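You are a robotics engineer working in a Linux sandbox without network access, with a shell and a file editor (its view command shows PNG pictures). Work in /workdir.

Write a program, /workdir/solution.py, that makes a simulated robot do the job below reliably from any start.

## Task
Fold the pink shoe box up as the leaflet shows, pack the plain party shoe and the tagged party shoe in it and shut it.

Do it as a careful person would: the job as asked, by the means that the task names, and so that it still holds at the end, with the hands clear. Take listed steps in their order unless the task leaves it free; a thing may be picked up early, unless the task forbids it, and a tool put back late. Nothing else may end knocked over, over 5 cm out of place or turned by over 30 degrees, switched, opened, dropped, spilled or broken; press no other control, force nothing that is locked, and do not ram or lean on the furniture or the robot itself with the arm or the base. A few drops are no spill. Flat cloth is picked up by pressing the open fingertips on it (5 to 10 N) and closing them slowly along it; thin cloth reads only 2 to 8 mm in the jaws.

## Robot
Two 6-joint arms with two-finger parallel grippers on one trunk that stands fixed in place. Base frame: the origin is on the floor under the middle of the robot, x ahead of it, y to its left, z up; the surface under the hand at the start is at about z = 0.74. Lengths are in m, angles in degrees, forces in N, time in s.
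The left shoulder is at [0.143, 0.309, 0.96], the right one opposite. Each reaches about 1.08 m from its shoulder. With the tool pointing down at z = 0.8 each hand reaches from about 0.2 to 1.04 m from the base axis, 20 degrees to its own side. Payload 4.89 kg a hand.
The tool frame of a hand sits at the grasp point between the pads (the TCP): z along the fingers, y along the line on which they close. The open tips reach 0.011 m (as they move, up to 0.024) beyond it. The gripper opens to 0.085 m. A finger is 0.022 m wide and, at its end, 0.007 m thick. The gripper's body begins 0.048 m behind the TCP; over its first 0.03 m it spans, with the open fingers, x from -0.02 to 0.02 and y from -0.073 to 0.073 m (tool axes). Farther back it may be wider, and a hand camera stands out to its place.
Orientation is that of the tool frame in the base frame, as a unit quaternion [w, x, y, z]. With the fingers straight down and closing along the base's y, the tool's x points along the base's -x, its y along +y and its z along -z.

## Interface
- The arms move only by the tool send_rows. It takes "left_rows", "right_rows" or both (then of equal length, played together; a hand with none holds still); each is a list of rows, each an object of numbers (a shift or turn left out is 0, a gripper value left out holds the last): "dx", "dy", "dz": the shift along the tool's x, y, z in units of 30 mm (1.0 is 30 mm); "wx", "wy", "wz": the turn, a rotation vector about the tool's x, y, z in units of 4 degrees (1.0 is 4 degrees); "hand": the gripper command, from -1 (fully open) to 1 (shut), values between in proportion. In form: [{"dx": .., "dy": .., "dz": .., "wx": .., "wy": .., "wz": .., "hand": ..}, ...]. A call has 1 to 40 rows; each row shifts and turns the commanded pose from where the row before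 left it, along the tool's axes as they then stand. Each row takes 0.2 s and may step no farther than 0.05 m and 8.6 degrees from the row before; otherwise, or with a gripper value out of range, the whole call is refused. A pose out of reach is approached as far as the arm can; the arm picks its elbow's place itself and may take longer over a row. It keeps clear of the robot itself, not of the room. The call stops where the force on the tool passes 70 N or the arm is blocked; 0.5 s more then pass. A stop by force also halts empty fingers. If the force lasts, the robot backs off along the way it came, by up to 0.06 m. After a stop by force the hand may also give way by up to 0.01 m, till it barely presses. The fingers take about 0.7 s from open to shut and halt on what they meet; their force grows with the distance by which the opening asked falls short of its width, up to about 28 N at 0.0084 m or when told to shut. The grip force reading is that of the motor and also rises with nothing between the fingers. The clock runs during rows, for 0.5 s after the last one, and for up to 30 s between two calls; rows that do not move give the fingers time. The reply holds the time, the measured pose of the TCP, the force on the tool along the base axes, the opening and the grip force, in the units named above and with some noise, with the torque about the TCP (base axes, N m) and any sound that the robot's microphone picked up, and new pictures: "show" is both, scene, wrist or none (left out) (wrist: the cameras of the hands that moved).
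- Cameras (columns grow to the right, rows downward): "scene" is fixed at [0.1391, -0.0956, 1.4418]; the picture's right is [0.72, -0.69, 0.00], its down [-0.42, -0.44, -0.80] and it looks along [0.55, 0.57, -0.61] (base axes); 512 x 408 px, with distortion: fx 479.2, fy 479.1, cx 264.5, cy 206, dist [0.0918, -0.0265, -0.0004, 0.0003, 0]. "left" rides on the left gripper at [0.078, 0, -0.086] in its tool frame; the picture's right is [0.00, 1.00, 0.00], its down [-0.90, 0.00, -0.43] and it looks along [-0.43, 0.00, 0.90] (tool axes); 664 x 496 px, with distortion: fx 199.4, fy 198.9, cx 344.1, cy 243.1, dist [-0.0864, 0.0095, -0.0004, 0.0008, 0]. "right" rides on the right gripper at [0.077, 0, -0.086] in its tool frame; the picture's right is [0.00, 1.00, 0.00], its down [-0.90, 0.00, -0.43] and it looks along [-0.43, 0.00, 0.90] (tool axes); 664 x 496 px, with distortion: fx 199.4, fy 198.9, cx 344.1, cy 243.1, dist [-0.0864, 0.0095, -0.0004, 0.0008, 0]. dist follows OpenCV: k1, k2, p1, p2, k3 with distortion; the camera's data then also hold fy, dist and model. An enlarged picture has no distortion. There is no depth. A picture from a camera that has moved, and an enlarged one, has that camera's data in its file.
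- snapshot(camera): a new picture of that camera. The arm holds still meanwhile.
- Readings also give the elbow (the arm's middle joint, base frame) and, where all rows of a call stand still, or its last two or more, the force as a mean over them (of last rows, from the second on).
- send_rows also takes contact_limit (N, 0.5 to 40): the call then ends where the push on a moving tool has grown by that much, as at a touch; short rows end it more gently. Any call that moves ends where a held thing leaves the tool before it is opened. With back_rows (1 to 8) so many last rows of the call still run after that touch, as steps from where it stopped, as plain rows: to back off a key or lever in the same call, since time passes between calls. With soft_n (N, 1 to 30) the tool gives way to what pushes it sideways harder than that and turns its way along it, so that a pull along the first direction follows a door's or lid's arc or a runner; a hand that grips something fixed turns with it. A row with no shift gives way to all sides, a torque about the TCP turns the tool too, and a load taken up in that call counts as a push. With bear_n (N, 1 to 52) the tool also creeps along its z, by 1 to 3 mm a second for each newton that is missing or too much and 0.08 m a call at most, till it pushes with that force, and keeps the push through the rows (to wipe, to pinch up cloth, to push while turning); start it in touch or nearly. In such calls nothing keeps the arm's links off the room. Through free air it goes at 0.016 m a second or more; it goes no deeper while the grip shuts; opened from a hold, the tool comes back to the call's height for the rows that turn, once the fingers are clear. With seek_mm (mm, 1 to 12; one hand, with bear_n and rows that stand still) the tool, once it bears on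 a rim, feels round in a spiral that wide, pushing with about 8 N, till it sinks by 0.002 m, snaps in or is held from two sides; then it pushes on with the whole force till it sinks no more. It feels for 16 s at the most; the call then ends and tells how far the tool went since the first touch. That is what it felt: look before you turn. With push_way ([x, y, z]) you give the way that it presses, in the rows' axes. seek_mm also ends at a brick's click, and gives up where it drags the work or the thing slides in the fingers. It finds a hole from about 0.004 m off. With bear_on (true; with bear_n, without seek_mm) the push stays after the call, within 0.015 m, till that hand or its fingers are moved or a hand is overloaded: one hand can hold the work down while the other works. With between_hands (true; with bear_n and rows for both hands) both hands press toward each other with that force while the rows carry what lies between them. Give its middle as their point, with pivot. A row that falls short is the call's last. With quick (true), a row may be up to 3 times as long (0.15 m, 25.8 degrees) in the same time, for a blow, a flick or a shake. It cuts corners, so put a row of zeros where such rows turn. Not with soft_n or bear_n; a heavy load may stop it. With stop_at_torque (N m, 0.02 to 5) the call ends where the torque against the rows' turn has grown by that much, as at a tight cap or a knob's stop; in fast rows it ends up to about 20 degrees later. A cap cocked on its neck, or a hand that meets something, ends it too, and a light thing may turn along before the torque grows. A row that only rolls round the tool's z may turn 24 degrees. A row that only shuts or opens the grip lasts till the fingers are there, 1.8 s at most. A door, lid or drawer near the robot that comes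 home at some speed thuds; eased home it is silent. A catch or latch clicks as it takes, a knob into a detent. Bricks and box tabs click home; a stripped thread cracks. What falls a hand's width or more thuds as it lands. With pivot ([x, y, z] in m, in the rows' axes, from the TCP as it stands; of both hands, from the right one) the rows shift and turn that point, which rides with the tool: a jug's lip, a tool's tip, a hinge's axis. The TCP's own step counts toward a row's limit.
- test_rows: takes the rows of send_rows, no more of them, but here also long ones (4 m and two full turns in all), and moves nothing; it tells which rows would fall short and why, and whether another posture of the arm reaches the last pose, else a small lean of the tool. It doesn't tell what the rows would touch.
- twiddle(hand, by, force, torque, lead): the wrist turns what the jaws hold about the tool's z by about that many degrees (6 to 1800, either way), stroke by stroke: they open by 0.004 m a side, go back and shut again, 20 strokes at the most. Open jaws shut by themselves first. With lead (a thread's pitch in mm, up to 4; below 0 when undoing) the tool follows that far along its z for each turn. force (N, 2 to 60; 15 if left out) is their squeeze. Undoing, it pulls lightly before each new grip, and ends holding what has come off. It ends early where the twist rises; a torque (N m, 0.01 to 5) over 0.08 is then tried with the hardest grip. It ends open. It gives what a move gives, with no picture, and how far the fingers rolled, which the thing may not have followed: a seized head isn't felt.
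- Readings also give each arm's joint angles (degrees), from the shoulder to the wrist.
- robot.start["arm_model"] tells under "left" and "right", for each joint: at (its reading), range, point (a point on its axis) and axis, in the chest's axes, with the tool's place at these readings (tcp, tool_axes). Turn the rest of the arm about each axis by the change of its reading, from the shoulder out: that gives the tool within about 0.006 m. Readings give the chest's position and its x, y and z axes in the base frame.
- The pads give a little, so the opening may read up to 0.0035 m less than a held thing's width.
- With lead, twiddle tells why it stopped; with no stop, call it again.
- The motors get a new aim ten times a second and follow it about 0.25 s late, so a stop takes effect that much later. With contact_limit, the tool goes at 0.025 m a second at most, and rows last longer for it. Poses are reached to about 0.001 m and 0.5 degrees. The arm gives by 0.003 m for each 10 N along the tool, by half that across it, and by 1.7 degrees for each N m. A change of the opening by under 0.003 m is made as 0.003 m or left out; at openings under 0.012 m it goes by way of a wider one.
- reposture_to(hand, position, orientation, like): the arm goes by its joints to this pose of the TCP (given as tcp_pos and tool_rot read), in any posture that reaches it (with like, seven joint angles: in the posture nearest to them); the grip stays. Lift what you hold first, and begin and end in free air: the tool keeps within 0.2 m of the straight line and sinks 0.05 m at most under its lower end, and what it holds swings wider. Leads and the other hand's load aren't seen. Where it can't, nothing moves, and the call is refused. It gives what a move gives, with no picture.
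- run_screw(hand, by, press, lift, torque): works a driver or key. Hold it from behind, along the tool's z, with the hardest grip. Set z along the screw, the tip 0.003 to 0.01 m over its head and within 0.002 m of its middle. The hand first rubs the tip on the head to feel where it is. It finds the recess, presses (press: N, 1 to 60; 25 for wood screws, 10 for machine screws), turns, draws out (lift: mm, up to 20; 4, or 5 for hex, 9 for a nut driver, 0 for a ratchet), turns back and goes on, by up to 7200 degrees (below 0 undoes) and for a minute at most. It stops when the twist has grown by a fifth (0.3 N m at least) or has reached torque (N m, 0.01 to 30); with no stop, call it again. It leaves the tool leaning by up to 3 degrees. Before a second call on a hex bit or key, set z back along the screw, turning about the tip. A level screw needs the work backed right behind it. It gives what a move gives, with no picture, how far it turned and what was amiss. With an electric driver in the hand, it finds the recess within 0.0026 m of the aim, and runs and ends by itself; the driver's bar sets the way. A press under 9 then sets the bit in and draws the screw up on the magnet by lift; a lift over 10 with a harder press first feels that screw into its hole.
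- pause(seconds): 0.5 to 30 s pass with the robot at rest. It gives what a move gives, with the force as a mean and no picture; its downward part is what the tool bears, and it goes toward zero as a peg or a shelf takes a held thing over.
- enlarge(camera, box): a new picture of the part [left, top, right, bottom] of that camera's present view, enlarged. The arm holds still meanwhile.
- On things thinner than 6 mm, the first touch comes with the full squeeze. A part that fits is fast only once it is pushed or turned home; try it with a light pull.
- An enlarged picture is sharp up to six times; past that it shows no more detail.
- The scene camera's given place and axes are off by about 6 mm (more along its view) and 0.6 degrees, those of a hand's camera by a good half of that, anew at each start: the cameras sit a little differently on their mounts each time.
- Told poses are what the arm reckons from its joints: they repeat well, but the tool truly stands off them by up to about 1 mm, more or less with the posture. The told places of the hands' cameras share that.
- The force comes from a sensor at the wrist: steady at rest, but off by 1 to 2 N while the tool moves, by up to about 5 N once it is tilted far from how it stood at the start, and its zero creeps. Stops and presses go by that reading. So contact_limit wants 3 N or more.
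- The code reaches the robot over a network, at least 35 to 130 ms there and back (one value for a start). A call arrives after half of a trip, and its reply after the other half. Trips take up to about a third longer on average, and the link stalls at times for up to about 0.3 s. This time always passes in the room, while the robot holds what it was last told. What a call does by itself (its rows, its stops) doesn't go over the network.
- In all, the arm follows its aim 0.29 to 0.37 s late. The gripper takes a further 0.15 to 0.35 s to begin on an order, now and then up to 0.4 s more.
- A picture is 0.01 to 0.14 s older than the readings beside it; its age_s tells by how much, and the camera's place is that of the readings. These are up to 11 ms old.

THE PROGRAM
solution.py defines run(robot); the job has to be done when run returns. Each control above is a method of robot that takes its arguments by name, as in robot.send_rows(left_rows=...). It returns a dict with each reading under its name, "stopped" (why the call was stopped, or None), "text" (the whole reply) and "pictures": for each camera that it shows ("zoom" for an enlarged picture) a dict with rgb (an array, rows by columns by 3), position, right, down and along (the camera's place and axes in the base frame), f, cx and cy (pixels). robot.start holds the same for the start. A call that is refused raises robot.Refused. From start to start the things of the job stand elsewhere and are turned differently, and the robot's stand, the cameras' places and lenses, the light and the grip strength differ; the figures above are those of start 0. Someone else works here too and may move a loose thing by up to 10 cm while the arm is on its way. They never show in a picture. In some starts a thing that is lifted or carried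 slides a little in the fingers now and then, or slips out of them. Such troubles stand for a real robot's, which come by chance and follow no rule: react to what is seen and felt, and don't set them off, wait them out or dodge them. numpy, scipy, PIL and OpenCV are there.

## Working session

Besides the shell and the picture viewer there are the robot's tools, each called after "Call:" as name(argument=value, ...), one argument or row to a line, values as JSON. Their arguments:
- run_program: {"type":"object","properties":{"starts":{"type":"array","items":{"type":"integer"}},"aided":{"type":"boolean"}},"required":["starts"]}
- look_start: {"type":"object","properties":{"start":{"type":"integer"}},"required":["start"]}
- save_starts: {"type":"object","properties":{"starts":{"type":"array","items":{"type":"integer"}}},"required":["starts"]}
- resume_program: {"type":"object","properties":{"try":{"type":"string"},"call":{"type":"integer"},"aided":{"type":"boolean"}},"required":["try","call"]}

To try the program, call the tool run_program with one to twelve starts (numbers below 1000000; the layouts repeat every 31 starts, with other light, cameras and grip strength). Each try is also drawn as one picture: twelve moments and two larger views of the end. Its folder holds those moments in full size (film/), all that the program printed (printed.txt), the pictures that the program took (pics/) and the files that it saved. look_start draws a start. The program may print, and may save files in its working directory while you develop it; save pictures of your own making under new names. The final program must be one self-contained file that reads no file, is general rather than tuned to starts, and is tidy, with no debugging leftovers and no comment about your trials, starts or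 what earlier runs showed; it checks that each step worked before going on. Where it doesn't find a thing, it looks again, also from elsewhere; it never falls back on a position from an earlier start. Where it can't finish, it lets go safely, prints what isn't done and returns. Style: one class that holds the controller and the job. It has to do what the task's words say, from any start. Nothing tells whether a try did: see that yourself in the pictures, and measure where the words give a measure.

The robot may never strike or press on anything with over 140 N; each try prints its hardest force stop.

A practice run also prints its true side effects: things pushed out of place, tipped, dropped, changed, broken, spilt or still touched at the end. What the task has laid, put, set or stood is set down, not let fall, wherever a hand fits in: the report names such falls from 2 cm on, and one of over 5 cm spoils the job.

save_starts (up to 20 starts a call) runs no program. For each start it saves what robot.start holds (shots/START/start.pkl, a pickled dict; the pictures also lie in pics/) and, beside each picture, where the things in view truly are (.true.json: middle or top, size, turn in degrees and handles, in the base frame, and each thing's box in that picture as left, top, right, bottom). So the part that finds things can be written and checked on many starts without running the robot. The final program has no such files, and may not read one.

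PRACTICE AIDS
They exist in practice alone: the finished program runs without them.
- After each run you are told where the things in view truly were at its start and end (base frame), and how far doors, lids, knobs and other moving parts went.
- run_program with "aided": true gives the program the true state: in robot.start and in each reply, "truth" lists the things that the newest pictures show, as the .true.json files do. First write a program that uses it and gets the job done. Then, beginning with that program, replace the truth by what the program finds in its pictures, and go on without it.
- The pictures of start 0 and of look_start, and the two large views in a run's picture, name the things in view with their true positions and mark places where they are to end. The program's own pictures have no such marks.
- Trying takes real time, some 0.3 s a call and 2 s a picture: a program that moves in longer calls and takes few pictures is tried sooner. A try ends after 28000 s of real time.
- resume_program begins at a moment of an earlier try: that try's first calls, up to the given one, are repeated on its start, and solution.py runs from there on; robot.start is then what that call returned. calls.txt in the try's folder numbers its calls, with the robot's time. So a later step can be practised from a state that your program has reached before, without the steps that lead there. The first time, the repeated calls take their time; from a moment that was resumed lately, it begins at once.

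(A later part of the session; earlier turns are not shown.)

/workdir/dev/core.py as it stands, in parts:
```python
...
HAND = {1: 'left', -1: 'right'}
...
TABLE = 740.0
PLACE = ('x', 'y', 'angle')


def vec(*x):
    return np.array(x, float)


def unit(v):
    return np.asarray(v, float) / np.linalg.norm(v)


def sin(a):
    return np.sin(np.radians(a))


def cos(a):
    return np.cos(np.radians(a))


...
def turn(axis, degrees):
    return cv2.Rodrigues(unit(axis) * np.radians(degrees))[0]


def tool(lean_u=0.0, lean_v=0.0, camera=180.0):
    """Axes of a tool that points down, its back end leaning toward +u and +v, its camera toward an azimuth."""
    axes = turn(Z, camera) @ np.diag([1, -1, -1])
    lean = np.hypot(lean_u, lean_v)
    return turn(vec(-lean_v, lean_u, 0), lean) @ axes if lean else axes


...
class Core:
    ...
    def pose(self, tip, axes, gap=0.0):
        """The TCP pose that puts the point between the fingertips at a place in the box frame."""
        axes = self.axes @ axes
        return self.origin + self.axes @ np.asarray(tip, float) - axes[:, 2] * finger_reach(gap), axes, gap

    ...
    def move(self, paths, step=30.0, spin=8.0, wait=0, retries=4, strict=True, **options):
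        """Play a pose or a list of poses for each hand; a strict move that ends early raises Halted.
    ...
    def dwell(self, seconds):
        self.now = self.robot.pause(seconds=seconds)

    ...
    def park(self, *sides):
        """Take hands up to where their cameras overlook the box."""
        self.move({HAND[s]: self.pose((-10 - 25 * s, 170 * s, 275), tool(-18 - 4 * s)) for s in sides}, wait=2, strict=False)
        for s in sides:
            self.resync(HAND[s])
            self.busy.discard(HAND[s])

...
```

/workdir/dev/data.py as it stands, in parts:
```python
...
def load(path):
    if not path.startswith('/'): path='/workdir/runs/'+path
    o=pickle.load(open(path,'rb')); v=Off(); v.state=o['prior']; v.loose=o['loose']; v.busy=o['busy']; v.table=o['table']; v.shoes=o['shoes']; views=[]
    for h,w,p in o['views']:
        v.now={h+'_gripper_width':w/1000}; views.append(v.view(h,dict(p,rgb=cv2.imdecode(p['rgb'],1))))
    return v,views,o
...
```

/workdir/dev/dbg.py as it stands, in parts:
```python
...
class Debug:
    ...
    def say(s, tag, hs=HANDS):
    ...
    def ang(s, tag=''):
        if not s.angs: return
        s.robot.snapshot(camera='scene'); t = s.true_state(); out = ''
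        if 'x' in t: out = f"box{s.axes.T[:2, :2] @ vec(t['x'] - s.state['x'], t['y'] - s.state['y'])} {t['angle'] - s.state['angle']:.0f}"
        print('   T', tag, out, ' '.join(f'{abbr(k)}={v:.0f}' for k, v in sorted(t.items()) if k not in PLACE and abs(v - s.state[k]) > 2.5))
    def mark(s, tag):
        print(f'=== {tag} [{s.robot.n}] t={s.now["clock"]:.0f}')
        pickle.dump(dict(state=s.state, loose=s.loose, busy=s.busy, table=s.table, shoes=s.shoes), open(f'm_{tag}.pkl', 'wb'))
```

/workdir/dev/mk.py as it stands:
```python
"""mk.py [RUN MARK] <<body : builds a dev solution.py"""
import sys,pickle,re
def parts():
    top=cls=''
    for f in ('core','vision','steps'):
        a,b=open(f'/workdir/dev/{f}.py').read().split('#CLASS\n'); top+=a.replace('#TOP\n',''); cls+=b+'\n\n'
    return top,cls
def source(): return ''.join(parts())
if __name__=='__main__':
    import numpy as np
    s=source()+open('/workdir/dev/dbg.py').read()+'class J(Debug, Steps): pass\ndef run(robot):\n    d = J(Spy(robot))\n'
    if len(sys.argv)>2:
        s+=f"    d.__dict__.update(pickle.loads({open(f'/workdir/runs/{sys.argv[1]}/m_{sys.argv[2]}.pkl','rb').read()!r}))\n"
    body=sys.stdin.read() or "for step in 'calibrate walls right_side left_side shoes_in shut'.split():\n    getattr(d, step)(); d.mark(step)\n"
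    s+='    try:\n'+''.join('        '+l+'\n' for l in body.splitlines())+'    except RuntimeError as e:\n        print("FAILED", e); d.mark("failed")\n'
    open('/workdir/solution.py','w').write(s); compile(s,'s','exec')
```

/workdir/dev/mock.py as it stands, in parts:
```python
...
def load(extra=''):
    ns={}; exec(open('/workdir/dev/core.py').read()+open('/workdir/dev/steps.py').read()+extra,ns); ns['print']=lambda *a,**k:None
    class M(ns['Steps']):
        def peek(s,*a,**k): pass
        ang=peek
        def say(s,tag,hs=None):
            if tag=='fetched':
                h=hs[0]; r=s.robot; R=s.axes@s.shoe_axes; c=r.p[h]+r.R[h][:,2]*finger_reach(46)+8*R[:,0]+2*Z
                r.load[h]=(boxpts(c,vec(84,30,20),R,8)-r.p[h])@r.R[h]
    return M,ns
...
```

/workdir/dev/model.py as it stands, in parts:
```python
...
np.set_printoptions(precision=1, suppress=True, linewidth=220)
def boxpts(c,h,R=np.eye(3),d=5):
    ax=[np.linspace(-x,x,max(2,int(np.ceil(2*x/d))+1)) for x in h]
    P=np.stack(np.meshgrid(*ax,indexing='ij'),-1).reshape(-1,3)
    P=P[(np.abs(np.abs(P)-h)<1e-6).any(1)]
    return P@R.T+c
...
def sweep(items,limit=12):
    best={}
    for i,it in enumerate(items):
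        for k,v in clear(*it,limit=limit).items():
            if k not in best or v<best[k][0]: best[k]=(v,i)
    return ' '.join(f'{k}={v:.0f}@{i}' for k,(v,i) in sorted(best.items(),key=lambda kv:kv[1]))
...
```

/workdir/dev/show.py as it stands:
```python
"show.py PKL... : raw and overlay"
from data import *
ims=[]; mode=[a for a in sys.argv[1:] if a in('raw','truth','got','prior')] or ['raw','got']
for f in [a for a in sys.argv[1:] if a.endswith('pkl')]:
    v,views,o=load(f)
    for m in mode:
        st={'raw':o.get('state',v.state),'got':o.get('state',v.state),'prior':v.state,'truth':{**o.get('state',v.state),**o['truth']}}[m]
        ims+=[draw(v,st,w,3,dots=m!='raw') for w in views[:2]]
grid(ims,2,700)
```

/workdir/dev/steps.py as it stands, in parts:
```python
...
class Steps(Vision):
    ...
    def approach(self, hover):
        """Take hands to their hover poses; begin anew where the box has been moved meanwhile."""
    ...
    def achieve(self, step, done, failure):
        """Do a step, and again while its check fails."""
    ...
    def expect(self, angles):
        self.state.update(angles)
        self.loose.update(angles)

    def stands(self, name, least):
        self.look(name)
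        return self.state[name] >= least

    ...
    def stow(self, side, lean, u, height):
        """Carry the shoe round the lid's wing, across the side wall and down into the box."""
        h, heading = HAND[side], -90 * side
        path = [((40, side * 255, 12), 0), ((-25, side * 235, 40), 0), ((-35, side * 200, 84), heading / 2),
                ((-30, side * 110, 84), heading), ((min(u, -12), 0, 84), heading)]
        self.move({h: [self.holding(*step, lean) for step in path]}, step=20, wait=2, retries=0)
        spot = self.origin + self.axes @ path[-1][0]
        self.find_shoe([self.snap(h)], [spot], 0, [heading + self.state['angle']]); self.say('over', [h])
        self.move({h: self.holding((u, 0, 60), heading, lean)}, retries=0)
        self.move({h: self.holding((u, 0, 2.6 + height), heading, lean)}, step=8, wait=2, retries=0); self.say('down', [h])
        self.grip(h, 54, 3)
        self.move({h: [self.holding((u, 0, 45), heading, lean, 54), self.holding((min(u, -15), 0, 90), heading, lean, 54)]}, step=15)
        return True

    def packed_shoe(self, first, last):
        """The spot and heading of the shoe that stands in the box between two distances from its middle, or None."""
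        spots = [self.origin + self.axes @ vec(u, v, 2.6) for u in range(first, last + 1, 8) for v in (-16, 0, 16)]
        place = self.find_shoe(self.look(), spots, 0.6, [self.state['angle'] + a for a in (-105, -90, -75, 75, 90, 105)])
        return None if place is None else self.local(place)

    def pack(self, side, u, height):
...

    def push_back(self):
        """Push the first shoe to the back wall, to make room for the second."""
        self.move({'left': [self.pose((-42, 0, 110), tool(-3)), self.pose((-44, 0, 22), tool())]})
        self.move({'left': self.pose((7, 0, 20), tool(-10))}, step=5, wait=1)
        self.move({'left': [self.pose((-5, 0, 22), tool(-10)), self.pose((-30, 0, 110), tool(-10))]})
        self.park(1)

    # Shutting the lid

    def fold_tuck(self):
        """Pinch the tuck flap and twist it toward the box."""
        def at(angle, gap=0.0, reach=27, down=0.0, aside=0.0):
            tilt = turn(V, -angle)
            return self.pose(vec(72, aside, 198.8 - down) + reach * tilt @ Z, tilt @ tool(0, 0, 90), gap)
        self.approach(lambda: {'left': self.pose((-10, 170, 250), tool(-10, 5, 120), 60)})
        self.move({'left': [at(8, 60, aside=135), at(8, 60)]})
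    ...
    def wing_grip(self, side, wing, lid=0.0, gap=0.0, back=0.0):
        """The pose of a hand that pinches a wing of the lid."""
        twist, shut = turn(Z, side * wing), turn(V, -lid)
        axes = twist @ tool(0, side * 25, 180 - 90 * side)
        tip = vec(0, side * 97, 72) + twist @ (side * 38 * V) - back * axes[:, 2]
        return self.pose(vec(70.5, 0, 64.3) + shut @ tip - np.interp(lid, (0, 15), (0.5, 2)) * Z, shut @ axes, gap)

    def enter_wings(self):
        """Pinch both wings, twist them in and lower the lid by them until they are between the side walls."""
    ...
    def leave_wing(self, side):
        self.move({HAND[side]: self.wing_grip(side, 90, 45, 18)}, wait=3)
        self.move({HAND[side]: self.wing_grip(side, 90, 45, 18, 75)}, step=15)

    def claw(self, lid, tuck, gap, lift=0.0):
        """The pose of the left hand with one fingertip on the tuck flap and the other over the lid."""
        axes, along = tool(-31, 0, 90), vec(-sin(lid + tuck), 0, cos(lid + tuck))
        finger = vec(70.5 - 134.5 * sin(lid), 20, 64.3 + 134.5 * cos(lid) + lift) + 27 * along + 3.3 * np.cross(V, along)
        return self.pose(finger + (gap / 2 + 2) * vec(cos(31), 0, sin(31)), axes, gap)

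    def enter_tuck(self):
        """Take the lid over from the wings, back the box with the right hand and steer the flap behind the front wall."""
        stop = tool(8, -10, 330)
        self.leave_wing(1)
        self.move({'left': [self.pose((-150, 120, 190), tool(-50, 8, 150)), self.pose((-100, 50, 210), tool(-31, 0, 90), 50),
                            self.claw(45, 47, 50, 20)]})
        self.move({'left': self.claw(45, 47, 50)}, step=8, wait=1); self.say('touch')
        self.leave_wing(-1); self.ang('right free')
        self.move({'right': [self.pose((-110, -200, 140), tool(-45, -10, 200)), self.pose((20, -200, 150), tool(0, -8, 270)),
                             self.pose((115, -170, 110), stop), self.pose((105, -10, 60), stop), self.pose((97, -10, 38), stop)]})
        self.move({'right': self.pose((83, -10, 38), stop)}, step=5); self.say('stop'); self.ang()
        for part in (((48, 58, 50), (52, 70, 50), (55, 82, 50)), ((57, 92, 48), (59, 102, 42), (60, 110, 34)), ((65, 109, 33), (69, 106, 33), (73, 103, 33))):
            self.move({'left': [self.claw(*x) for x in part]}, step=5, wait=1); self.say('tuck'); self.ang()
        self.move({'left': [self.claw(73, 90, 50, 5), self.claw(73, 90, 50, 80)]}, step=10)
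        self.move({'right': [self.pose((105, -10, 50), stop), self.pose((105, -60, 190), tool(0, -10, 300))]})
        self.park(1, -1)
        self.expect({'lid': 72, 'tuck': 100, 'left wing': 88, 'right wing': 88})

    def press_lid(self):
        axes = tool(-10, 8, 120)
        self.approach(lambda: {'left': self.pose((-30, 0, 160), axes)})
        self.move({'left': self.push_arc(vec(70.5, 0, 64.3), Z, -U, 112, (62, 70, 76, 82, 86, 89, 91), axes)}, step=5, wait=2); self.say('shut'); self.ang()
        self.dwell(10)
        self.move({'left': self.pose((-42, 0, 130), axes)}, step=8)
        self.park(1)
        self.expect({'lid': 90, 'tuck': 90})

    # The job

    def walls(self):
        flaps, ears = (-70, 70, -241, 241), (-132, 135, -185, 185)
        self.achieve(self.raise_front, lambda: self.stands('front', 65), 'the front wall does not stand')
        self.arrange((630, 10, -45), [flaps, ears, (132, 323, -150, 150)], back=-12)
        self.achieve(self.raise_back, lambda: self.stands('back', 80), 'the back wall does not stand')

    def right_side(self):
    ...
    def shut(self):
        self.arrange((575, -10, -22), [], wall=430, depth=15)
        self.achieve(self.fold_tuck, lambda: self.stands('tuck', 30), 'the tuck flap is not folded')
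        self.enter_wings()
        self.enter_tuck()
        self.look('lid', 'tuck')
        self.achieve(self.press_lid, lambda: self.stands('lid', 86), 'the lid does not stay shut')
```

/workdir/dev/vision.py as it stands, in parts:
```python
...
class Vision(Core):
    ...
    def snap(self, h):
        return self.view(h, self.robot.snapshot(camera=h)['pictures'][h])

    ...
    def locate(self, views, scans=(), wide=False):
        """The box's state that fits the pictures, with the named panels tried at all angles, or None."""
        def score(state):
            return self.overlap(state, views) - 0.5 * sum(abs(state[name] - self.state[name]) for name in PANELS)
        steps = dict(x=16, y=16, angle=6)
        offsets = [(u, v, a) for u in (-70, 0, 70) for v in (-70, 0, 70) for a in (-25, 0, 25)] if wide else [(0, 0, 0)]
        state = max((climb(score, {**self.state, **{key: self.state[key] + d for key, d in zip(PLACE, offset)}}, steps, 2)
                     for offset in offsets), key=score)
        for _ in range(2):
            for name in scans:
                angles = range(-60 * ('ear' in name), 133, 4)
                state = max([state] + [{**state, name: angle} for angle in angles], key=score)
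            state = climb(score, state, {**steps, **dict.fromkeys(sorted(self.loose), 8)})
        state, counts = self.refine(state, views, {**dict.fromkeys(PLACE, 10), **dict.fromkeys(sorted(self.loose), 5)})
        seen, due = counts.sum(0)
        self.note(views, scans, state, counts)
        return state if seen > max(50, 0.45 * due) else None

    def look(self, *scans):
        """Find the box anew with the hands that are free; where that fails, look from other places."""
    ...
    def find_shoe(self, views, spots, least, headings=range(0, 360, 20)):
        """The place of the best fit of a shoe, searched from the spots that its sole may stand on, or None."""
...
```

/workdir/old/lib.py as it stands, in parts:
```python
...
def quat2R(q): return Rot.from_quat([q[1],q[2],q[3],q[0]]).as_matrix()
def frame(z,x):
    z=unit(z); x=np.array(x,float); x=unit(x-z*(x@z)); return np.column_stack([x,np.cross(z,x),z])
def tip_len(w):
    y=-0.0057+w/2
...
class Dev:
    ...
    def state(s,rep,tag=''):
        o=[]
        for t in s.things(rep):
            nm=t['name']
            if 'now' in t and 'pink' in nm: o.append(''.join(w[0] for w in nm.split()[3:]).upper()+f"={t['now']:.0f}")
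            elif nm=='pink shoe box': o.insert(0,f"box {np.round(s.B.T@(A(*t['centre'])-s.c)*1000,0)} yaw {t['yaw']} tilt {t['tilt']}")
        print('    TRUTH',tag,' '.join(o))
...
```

View /workdir/pics/w.png

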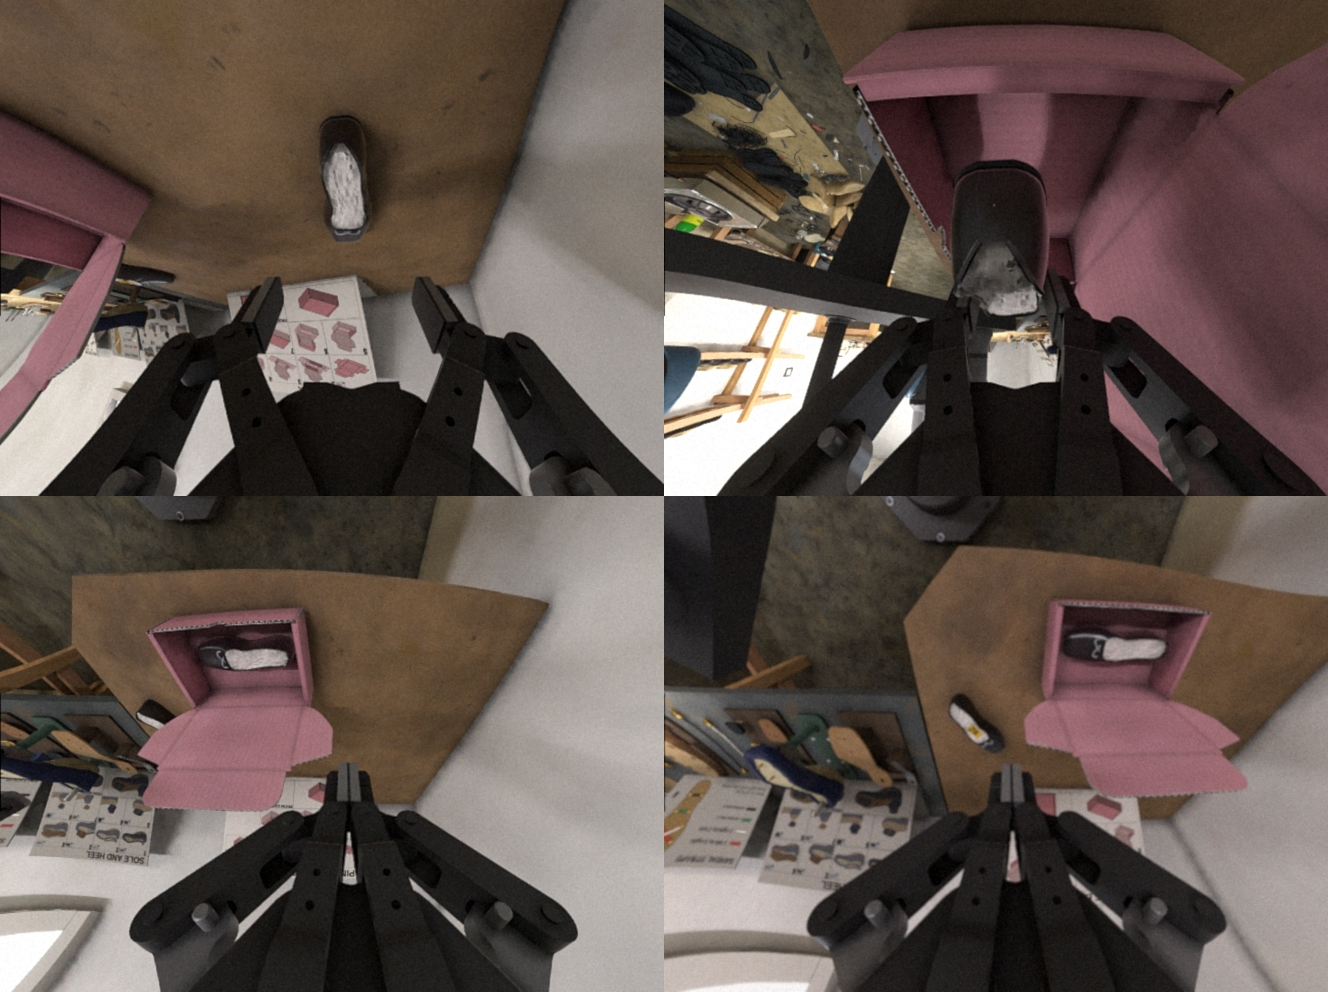

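```bash
cd /workdir/dev; python3 - <<'EOF'
s=open('model.py').read()
if 'def frame' not in s:
    s=s.replace("def boxpts(","def frame(z,x):\n    z=unit(z); x=unit(x-z*(x@z)); return np.column_stack([x,np.cross(z,x),z])\ndef boxpts(",1); open('model.py','w').write(s)
EOF
cat > t10.py <<'EOF'
from model import *
A=dict(FW=90,BW=90,**{s+k:90 for s in 'LR' for k in ('FE','BE','OW','WT','IW')})
for lean in (0,6,10):
  for z in (18,21):
    print(lean,z)
    for g in (0,20,40,64):
        R=tool(lean,0,90); tip=vec(-52+g/2,0,z-g/2*sin(lean))
        print('   ',g,sweep([(tip,R,g,A)],limit=10))
EOF
python3 t10.py
```

```text
0 18
    0 link:FW=0@0 finger-:FW=4@0
    20 link:FW=0@0 finger-:FW=4@0
    40 link:FW=0@0 finger-:FW=4@0
    64 link:FW=0@0 finger-:FW=4@0
0 21
    0 link:FW=0@0 finger-:FW=4@0
    20 link:FW=0@0 finger-:FW=4@0
    40 link:FW=0@0 finger-:FW=4@0
    64 link:FW=0@0 finger-:FW=4@0
6 18
    0 link:FW=0@0 finger-:FW=6@0
    20 link:FW=0@0 finger-:FW=6@0
    40 link:FW=0@0 finger-:FW=6@0
    64 link:FW=0@0 finger-:FW=6@0 link:L=8@0 finger+:base=8@0
6 21
    0 link:FW=2@0 finger-:FW=6@0
    20 link:FW=2@0 finger-:FW=6@0
    40 link:FW=2@0 finger-:FW=6@0
    64 link:FW=2@0 finger-:FW=6@0 link:L=8@0
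10 18
    0 link:FW=0@0 finger-:FW=7@0
    20 link:FW=1@0 finger-:FW=8@0
    40 link:FW=1@0 finger+:base=7@0 finger-:FW=8@0
    64 link:FW=1@0 link:L=1@0 wrist:T=3@0 finger+:base=3@0 finger+:table=6@0 finger-:FW=8@0
10 21
    0 link:FW=3@0 finger-:FW=7@0
    20 link:FW=3@0 finger-:FW=8@0
    40 link:FW=3@0 finger-:FW=8@0
    64 link:L=1@0 wrist:T=3@0 link:FW=3@0 finger+:base=6@0 finger-:FW=8@0 finger+:table=9@0
```

```bash
cd /workdir; python3 - <<'EOF'
p='dev/steps.py'; s=open(p).read()
a=s.index("    def push_back("); b=s.index("    # Shutting the lid")
s=s[:a]+'''    def push_back(self):
        """Open the fingers between the front wall and the first shoe, which so slides to the back wall."""
        axes = tool(7, 0, 90)
        self.approach(lambda: {'left': self.pose((-44, 0, 125), tool(0, 0, 90))})
        self.move({'left': [self.pose((-44, 0, 60), axes), self.pose((-48, 0, 21), axes)]}, step=15, contact_limit=10)
        self.move({'left': [self.pose((gap / 2 - 48, 0, 21 - gap / 15), axes, gap) for gap in range(6, 64, 7)]}, wait=3); self.say('spread')
        self.move({'left': self.pose((-20, 0, 19), axes, 40)}, wait=2)
        self.move({'left': self.pose((-30, 0, 125), tool(0, 0, 90), 40)})
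        self.park(1)

'''+s[b:]
s=s.replace("""        self.find_shoe([self.snap(h)], [spot], 0, [heading + self.state['angle']]); self.say('over', [h])
""","").replace("""        spot = self.origin + self.axes @ path[-1][0]
""","")
open(p,'w').write(s)
import pickle
o=pickle.load(open('/workdir/runs/054_start10/s_086.pkl','rb'))
pickle.dump(dict(state=o['prior'],loose=o['loose'],table=o['table'],shoes={-1:o['shoes'][-1]}),open('/workdir/runs/054_start10/m_one.pkl','wb'))
EOF
python3 dev/mk.py 054_start10 one <<'EOF'
d.angs = True
d.achieve(d.push_back, lambda: (d.packed_shoe(0, 40) or [[0]])[0][0] > 24, 'the first shoe is not at the back')
d.pack(-1, -29, 8); d.mark('shoes_in')
d.shut()
EOF
```

```text
(no output)
```

Call:
resume_program(
  try="054_start10",
  call=236,
  aided=true,
)

```text
start 10: the program ran to its end; ended at 749 s after 89 calls; force stops 0; side effects: none; picture: runs/055_start10/film.png
truly, at the start (base frame, m): pink shoe box middle [0.659, -0.012, 0.741], turned -126.0 degrees; plain party shoe middle [0.974, 0.12, 0.76], turned -64.0 degrees; pink shoe box inside top [0.663, -0.014, 0.743], turned -126.0 degrees; tagged party shoe middle [0.6, -0.288, 0.76], turned -12.0 degrees; pink shoe box left front ear middle [0.657, 0.157, 0.741], turned to -0.0 degrees (shut 90.0, open 0.0); pink shoe box right back ear middle [0.661, -0.18, 0.741], turned to 0.0 degrees (shut 90.0, open 0.0); pink shoe box right lid wing middle [0.753, -0.227, 0.741], turned to 0.0 degrees (shut 90.0, open 0.0); pink shoe box left inner wall middle [0.781, 0.159, 0.741], turned to 0.0 degrees (shut 90.0, open 0.0); pink shoe box left wall top middle [0.761, 0.131, 0.741], turned to 0.0 degrees (shut 90.0, open 0.0); pink shoe box right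 inner wall middle [0.538, -0.182, 0.741], turned to 0.0 degrees (shut 90.0, open 0.0); pink shoe box right wall top middle [0.558, -0.154, 0.741], turned to 0.0 degrees (shut 90.0, open 0.0); pink shoe box left outer wall middle [0.741, 0.102, 0.741], turned to 0.0 degrees (shut 90.0, open 0.0); pink shoe box right outer wall middle [0.578, -0.126, 0.741], turned to 0.0 degrees (shut 90.0, open 0.0); pink shoe box front wall middle [0.578, 0.047, 0.741], turned to 0.0 degrees (shut 90.0, open 0.0); pink shoe box back wall middle [0.741, -0.07, 0.741], turned to -0.0 degrees (shut 90.0, open 0.0); pink shoe box lid middle [0.822, -0.128, 0.741], turned to -0.0 degrees (shut 90.0, open 0.0)
truly, at the end (base frame, m): pink shoe box right wall top middle [0.6, -0.119, 0.805], turned to 89.7 degrees (shut 90.0, open 0.0); pink shoe box left wall top middle [0.681, 0.075, 0.804], turned to 91.1 degrees (shut 90.0, open 0.0); pink shoe box right lid wing middle [0.601, -0.111, 0.783], turned to 88.6 degrees (shut 90.0, open 0.0); pink shoe box left lid wing middle [0.676, 0.069, 0.783], turned to 87.9 degrees (shut 90.0, open 0.0); pink shoe box right outer wall middle [0.599, -0.122, 0.773], turned to 89.6 degrees (shut 90.0, open 0.0); pink shoe box left outer wall middle [0.683, 0.078, 0.773], turned to 89.6 degrees (shut 90.0, open 0.0); pink shoe box left inner wall middle [0.68, 0.072, 0.773], turned to 89.3 degrees (shut 90.0, open 0.0); pink shoe box lid middle [0.641, -0.022, 0.807], turned to 87.0 degrees (shut 90.0, open 0.0); pink shoe box tuck flap middle [0.56, 0.012, 0.789], turned to 44.6 degrees (shut 90.0, open 0.0); pink shoe box front wall middle [0.578, 0.004, 0.773], turned to 91.2 degrees (shut 90.0, open 0.0); pink shoe box back wall middle [0.704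, -0.048, 0.773], turned to 91.2 degrees (shut 90.0, open 0.0); steel shank middle [0.561, -0.521, 0.779], turned 135.0 degrees
truly, parts that move: pink shoe box left front ear turns from 90 (shut) to 0 (open) degrees: -0 at the start, -26.3 to 159.2 on the way, 89.6 at the end; pink shoe box right back ear turns from 90 (shut) to 0 (open) degrees: 0 at the start, 0 to 0 on the way, 0 at the end; pink shoe box right lid wing turns from 90 (shut) to 0 (open) degrees: 0 at the start, -1 to 94.8 on the way, 88.6 at the end; pink shoe box left inner wall turns from 90 (shut) to 0 (open) degrees: 0 at the start, 0 to 132.3 on the way, 89.3 at the end; pink shoe box left wall top turns from 90 (shut) to 0 (open) degrees: 0 at the start, -0.5 to 94.4 on the way, 91.1 at the end; pink shoe box right inner wall turns from 90 (shut) to 0 (open) degrees: 0 at the start, 0 to 88.8 on the way, 88.8 at the end; pink shoe box right wall top turns from 90 (shut) to 0 (open) degrees: 0 at the start, 0 to 91.8 on the way, 89.7 at the end; pink shoe box left outer wall turns from 90 (shut) to 0 (open) degrees: 0 at the start, -0.1 to 90.5 on the way, 89.6 at the end
[3] look 283/333 min0.84 d[1.2 0.7] ERR[1.2 1. ] -0.6
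[5] spread |l [-17 -1 19] F[-3 0 6] w62.9
[10] look 624/704 min0.87 d[ 9.1 -4.5] ERR[0.9 0.5] -0.4
[10] shoe 1.65 [34.1 6.7 2.6] -87 ERRplain[ 1. 0.9 -0.4] -5 t0
[12] shoe 2.07 [ 169.7 -226.7 0. ] 34 ERRtagge[ 1. -1.8 0. ] 2 t0
[14] shoe 2.12 [ 169.7 -225.3 0. ] 33 ERRtagge[ 1.7 -0.6 0. ] 1 t0
[16] fetched |r [ 164 -229 19] F[-0 -1 3] w45.6
[20] down |r [-29 -8 28] F[ 0 -0 0] w45.6
[25] look 584/668 min0.83 d[-0.5 -0. ] ERR[ 1.1 -0.2] -0.3
[25] shoe 1.36 [-30.9 -4.8 2.6] 91 ERRplain[ 2.3 -64.9 -0.4] 173 t0 ERRtagge[-2.6 0.1 -0.4] 2 t0
=== shoes_in [25] t=624
arrange (575, -10, -22) [637.6  -8.9 -44.3] -17.0 -> [619.6 -11.9 -21.8] -1.6
[28] look 351/446 min0.68 d[-0.6 0.2] ERR[0.5 0. ] -0.4
[36] look 625/713 min0.86 d[ 0. -1.] ERR[0.2 0.2] -0.2
arrange (575, -10, -22) [619.3 -12.9 -22.2] -1.6 -> [619.3 -12.9 -22.2] -1.6
[39] look 448/521 min0.78 d[-0.2 -0. ] ERR[-0. 0.2] -0.2
[43] tuck |l [ 45 -1 193] F[ 1 -1 0] w2.8
[49] look 685/762 min0.86 d[22.2 -0.2] ERR[ 0.9 -0.1] -0.4 T=50(48)
[52] look 250/322 min0.72 d[-0.4 -0.2] ERR[ 0.5 -0.3] -0.1
[55] wings |l [ 34 94 136] F[0 1 3] w2.8 |r [ 33 -93 136] F[2 1 2] w3.2
   T  box[ 3.6 -0.2] 0 LI=87 LT=93 LW=94 L=-0 RW=95
[57] lid |l [-7 97 87] F[0 1 4] w2.8 |r [ -7 -96 86] F[ 1 -1 3] w2.8
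   T  box[4.5 0.2] 0 LI=87 LT=93 LW=90 L=45 RW=90
[62] touch |l [-27 20 174] F[-0 1 1] w50.0 |r [ -7 -96 86] F[ 1 -1 3] w2.8
   T right free box[4.5 0.2] 0 LI=87 LW=87 L=44 RW=88
[67] stop |l [-28 21 175] F[-0 1 2] w50.4 |r [84 -9 38] F[2 0 0] w0.0
   T  box[2.3 0.4] 0 LI=87 LW=87 L=43 RW=87 T=53
[69] tuck |l [-38 20 138] F[-3 0 5] w50.4 |r [84 -9 38] F[ 1 0 -0] w0.0
   T  box[2.3 0.4] 0 LI=87 LW=88 L=53 RW=88 T=78
[71] tuck |l [-38 20 115] F[-5 1 5] w34.4 |r [84 -9 38] F[ 3 -0 -0] w0.0
   T  box[ 3.6 -0.2] 0 LI=87 LW=88 L=59 RW=88 T=103
[73] tuck |l [-44 20 100] F[ 4 1 28] w36.4 err[ 3 0 13] |r [84 -9 38] F[ 3 0 -0] w0.0
   T  box[ 3.6 -0.2] 0 LI=87 LW=88 L=65 RW=88 T=100
[79] look 583/662 min0.87 d[2.3 0.3] ERR[-0. -0.1] -0.1 L=55(54) T=56(57)
[82] look 374/451 min0.74 d[0.5 0.1] ERR[0.5 0. ] -0.1 LW=113(88)
[83] shut |l [-42 1 71] F[-2 1 14] w0.0 err[-0 0 5]
   T  box[-0.9 -0.3] 0 LW=88 L=87 RW=89 T=43
[89] look 453/714 min0.63 d[-0.4 -0.4] ERR[ 0.6 -0.1] 0.2 LW=101(88) L=112(87) RW=101(89) T=90(45)
```

```bash
cd /workdir; python3 - <<'EOF'
import numpy as np
sin=lambda a:np.sin(np.radians(a)); cos=lambda a:np.cos(np.radians(a)); d=np.array([cos(31),sin(31)])
for lid,tuck,gap in ((57,95,46),(58,108,38),(60,121,29),(65,120,29),(69,117,29),(72,114,29)):
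    al=np.array([-sin(lid+tuck),cos(lid+tuck)]); H=np.array([70.5,64.3]); c=H+134.5*np.array([-sin(lid),cos(lid)])
    f=c+27*al+3.3*np.array([al[1],-al[0]]); g=f+(gap+2)*d
    print(lid,tuck,'finger',f.round(1),'lid finger h',((g-H)@[cos(lid),sin(lid)]-1.3).round(1),'r',((g-H)@[-sin(lid),cos(lid)]).round(),'tuck tip',(c+57*al).round())
EOF
```

```text
57 95 finger [-57.9 115.3] lid finger h 14.7 r 114.0 tuck tip [-69.  87.]
58 108 finger [-53.3 110.2] lid finger h 7.6 r 111.0 tuck tip [-57.  80.]
60 121 finger [-48.8 104.5] lid finger h 1.0 r 108.0 tuck tip [-45.  75.]
65 120 finger [-52.3  94. ] lid finger h -0.6 r 107.0 tuck tip [-46.  64.]
69 117 finger [-55.5  85.3] lid finger h -2.4 r 106.0 tuck tip [-49.  56.]
72 114 finger [-57.9  78.7] lid finger h -3.9 r 106.0 tuck tip [-51.  49.]
```

```bash
cd /workdir; python3 - <<'EOF'
p='dev/steps.py'; s=open(p).read()
a=s.index("    def claw("); b=s.index("    # The job")
s=s[:a]+'''    def claw(self, lid, tuck, gap, lift=0.0):
        """The pose of the left hand with one fingertip on the tuck flap and the other over the lid."""
        along = turn(V, -lid - tuck) @ Z
        finger = LID_HINGE + turn(V, -lid) @ vec(0, 20, 134.5) + 27 * along + 3.3 * np.cross(V, along) + lift * Z
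        return self.pose(finger + (gap / 2 + 2) * turn(V, -31) @ U, tool(-31, 0, 90), gap)

    def lid_push(self, lid, gap, lift=0.0):
        """The pose of the left hand with its far fingertip on the lid."""
        finger = LID_HINGE + turn(V, -lid) @ vec(1.3, 20, 108) + lift * Z
        return self.pose(finger - gap / 2 * turn(V, -31) @ U, tool(-31, 0, 90), gap)

    def enter_tuck(self):
        """Take the lid over from the wings, back the box with the right hand and steer the flap behind the front wall."""
        stop = tool(8, -10, 330)
        self.leave_wing(1)
        self.move({'left': self.pose((-150, 120, 190), tool(-50, 8, 150))}, wait=2)
        self.state.update({'lid': 45, 'left wing': 88, 'right wing': 88})
        self.busy = {'right'}
        self.look()
        self.move({'left': [self.pose((-100, 50, 210), tool(-31, 0, 90), 50), self.claw(45, 47, 50, 20)]})
        self.move({'left': self.claw(45, 47, 50)}, step=8, wait=1); self.say('touch')
        self.leave_wing(-1); self.ang('right free')
        self.move({'right': [self.pose((-110, -200, 140), tool(-45, -10, 200)), self.pose((20, -200, 150), tool(0, -8, 270)),
                             self.pose((115, -170, 110), stop), self.pose((105, -10, 60), stop), self.pose((97, -10, 38), stop)]})
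        self.move({'right': self.pose((80, -10, 38), stop)}, step=5); self.say('stop'); self.ang()
        for part in (((48, 58, 50), (52, 70, 50), (55, 82, 50)), ((57, 95, 46), (58, 108, 38), (60, 121, 30)), ((65, 120, 31), (70, 116, 34))):
            self.move({'left': [self.claw(*x) for x in part]}, step=5, wait=1); self.say('tuck'); self.ang()
        self.move({'left': [self.lid_push(70 + k / 2, 34 + 4 * k) for k in range(1, 6)]}, wait=2); self.say('open'); self.ang()
        self.press_home()
        self.move({'right': [self.pose((105, -10, 50), stop), self.pose((105, -60, 190), tool(0, -10, 300))]})
        self.park(-1)

    def press_home(self):
        self.move({'left': [self.lid_push(lid, 54) for lid in (74, 78, 82, 86, 89, 92)]}, step=5); self.say('shut'); self.ang()
        self.dwell(10)
        self.move({'left': self.lid_push(92, 54, 80)}, step=8)
        self.park(1)
        self.expect({'lid': 90, 'tuck': 90})

    def is_shut(self):
        """Look across the lid from both sides: it has to lie flat, its flap inside."""
        self.move({h: self.pose((-40, side * 200, 100), tool(0, side * 35, 180 - 90 * side)) for side, h in HAND.items()}, wait=2)
        self.look('lid', 'tuck')
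        self.park(1, -1)
        return self.state['lid'] > 86 and self.state['tuck'] > 75

'''+s[b:]
s=s.replace('''        self.look('lid', 'tuck')
        self.achieve(self.press_lid, lambda: self.stands('lid', 86), 'the lid does not stay shut')
''','''        print(self.is_shut())
''')
s=s.replace("self.pose(vec(70.5, 0, 64.3) + shut @ tip","self.pose(LID_HINGE + shut @ tip")
open(p,'w').write(s)
p='dev/core.py'; s=open(p).read()
s=s.replace("PLACE = ('x', 'y', 'angle')\n","PLACE = ('x', 'y', 'angle')\nLID_HINGE = np.array([70.5, 0, 64.3])\n")
open(p,'w').write(s)
p='dev/vision.py'; s=open(p).read()
s=s.replace("angles = range(-60 * ('ear' in name), 133, 4)","angles = range(-60, 133, 4) if 'ear' in name else range(0, 91 if name in ('lid', 'tuck') else 121, 3)")
open(p,'w').write(s)
import pickle
o=pickle.load(open('/workdir/runs/055_start10/b_049.pkl','rb'))
pickle.dump(dict(state=o['state'],loose=o['loose'],table=o['table'],shoes={}),open('/workdir/runs/055_start10/m_tuck.pkl','wb'))
EOF
python3 dev/mk.py 055_start10 tuck <<'EOF'
d.angs = True
d.enter_wings(); d.enter_tuck(); print(d.is_shut())
EOF
```

```text
(no output)
```

Call:
resume_program(
  try="055_start10",
  call=285,
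  aided=true,
)

```text
start 10: the program ran to its end; ended at 753 s after 40 calls; force stops 0; side effects: none; picture: runs/056_start10/film.png
truly, at the start (base frame, m): pink shoe box middle [0.659, -0.012, 0.741], turned -126.0 degrees; plain party shoe middle [0.974, 0.12, 0.76], turned -64.0 degrees; pink shoe box inside top [0.663, -0.014, 0.743], turned -126.0 degrees; tagged party shoe middle [0.6, -0.288, 0.76], turned -12.0 degrees; pink shoe box left front ear middle [0.657, 0.157, 0.741], turned to -0.0 degrees (shut 90.0, open 0.0); pink shoe box right back ear middle [0.661, -0.18, 0.741], turned to 0.0 degrees (shut 90.0, open 0.0); pink shoe box right lid wing middle [0.753, -0.227, 0.741], turned to 0.0 degrees (shut 90.0, open 0.0); pink shoe box left inner wall middle [0.781, 0.159, 0.741], turned to 0.0 degrees (shut 90.0, open 0.0); pink shoe box left wall top middle [0.761, 0.131, 0.741], turned to 0.0 degrees (shut 90.0, open 0.0); pink shoe box right inner wall middle [0.538, -0.182, 0.741], turned to 0.0 degrees (shut 90.0, open 0.0); pink shoe box right wall top middle [0.558, -0.154, 0.741], turned to 0.0 degrees (shut 90.0, open 0.0); pink shoe box left outer wall middle [0.741, 0.102, 0.741], turned to 0.0 degrees (shut 90.0, open 0.0); pink shoe box right outer wall middle [0.578, -0.126, 0.741], turned to 0.0 degrees (shut 90.0, open 0.0); pink shoe box front wall middle [0.578, 0.047, 0.741], turned to 0.0 degrees (shut 90.0, open 0.0); pink shoe box back wall middle [0.741, -0.07, 0.741], turned to -0.0 degrees (shut 90.0, open 0.0); pink shoe box lid middle [0.822, -0.128, 0.741], turned to -0.0 degrees (shut 90.0, open 0.0)
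truly, at the end (base frame, m): pink shoe box right wall top middle [0.602, -0.119, 0.805], turned to 87.8 degrees (shut 90.0, open 0.0); pink shoe box left wall top middle [0.683, 0.075, 0.805], turned to 89.1 degrees (shut 90.0, open 0.0); pink shoe box right lid wing middle [0.604, -0.112, 0.779], turned to 87.9 degrees (shut 90.0, open 0.0); pink shoe box right outer wall middle [0.6, -0.122, 0.773], turned to 89.6 degrees (shut 90.0, open 0.0); pink shoe box left outer wall middle [0.684, 0.078, 0.773], turned to 89.6 degrees (shut 90.0, open 0.0); pink shoe box left inner wall middle [0.682, 0.072, 0.774], turned to 91.3 degrees (shut 90.0, open 0.0); pink shoe box lid middle [0.643, -0.022, 0.802], turned to 90.7 degrees (shut 90.0, open 0.0); pink shoe box front wall middle [0.578, 0.005, 0.773], turned to 89.2 degrees (shut 90.0, open 0.0); pink shoe box tuck flap middle [0.581, 0.004, 0.772], turned to 89.0 degrees (shut 90.0, open 0.0); pink shoe box back wall middle [0.705, -0.048, 0.773], turned to 91.1 degrees (shut 90.0, open 0.0); steel shank middle [0.561, -0.521, 0.779], turned 135.0 degrees
truly, parts that move: pink shoe box left front ear turns from 90 (shut) to 0 (open) degrees: -0 at the start, -0 to -0 on the way, -0 at the end; pink shoe box right back ear turns from 90 (shut) to 0 (open) degrees: 0 at the start, 0 to 0 on the way, 0 at the end; pink shoe box right lid wing turns from 90 (shut) to 0 (open) degrees: 0 at the start, -0.9 to 94.6 on the way, 87.9 at the end; pink shoe box left inner wall turns from 90 (shut) to 0 (open) degrees: 0 at the start, 0 to 91.3 on the way, 91.3 at the end; pink shoe box left wall top turns from 90 (shut) to 0 (open) degrees: 0 at the start, 0 to 93.3 on the way, 89.1 at the end; pink shoe box right inner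 wall turns from 90 (shut) to 0 (open) degrees: 0 at the start, 0 to 92.6 on the way, 92.6 at the end; pink shoe box right wall top turns from 90 (shut) to 0 (open) degrees: 0 at the start, 0 to 91.3 on the way, 87.8 at the end; pink shoe box left outer wall turns from 90 (shut) to 0 (open) degrees: 0 at the start, 0 to 89.6 on the way, 89.6 at the end
[3] look 243/306 min0.78 d[0.1 0.2] ERR[0.9 0. ] -0.3
[6] wings |l [ 34 94 136] F[ 2 -0 3] w2.8 |r [ 33 -93 136] F[0 1 2] w3.2
   T  box[3.2 0.7] 0 LI=87 LT=93 LW=95 L=0 RW=95
[8] lid |l [-6 98 87] F[0 1 4] w2.8 |r [ -7 -96 87] F[ 1 -0 3] w2.8
   T  box[4.5 0.2] 0 LI=87 LT=93 LW=90 L=44 RW=90
[13] look 249/286 min0.87 d[3.5 0.8] ERR[-1. 0.6] -0.3
[15] touch |l [-28 20 175] F[-0 1 1] w50.0 |r [-11 -97 87] F[ 1 -0 4] w2.8
   T right free box[ 1.  -0.6] 0 LI=87 L=43
[20] stop |l [-28 21 175] F[-0 1 2] w50.0 |r [81 -9 38] F[ 1 -0 0] w0.0
   T  box[-0.3 -0.1] 0 LI=87 L=42 T=53
[22] tuck |l [-37 21 138] F[-4 2 5] w50.4 |r [81 -9 38] F[ 2 -1 0] w0.0
   T  box[-0.3 -0.1] 0 LI=87 L=54 T=82
[24] tuck |l [-35 20 113] F[-5 1 6] w30.8 |r [82 -9 38] F[ 4 -1 0] w0.0
   T  box[ 1.9 -0.2] -1 LI=87 L=57 T=117
[26] tuck |l [-40 20 93] F[-4 2 4] w34.9 |r [82 -9 38] F[ 4 -1 0] w0.0
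   T  box[ 1.9 -0.2] -1 LI=87 L=67 T=115
[28] open |l [-53 20 85] F[1 1 4] w54.5 err[3 0 1] |r [81 -9 38] F[-0 -1 0] w0.0
   T  box[-0.3 -0.1] -1 LI=87 L=69 T=102
[30] shut |l [-58 21 48] F[0 1 3] w54.0 |r [81 -9 38] F[-0 -1 0] w0.0
   T  box[-1.2 -0.5] -1 L=91 RI=93 T=89
[39] look 203/246 min0.78 d[-1.4 0.4] ERR[-0.2 0.8] -0.1 L=100(91) T=94(89)
True
```

```bash
cd /workdir/dev; python3 show.py 056_start10/b_039.pkl raw truth
```

```text
(no output)
```

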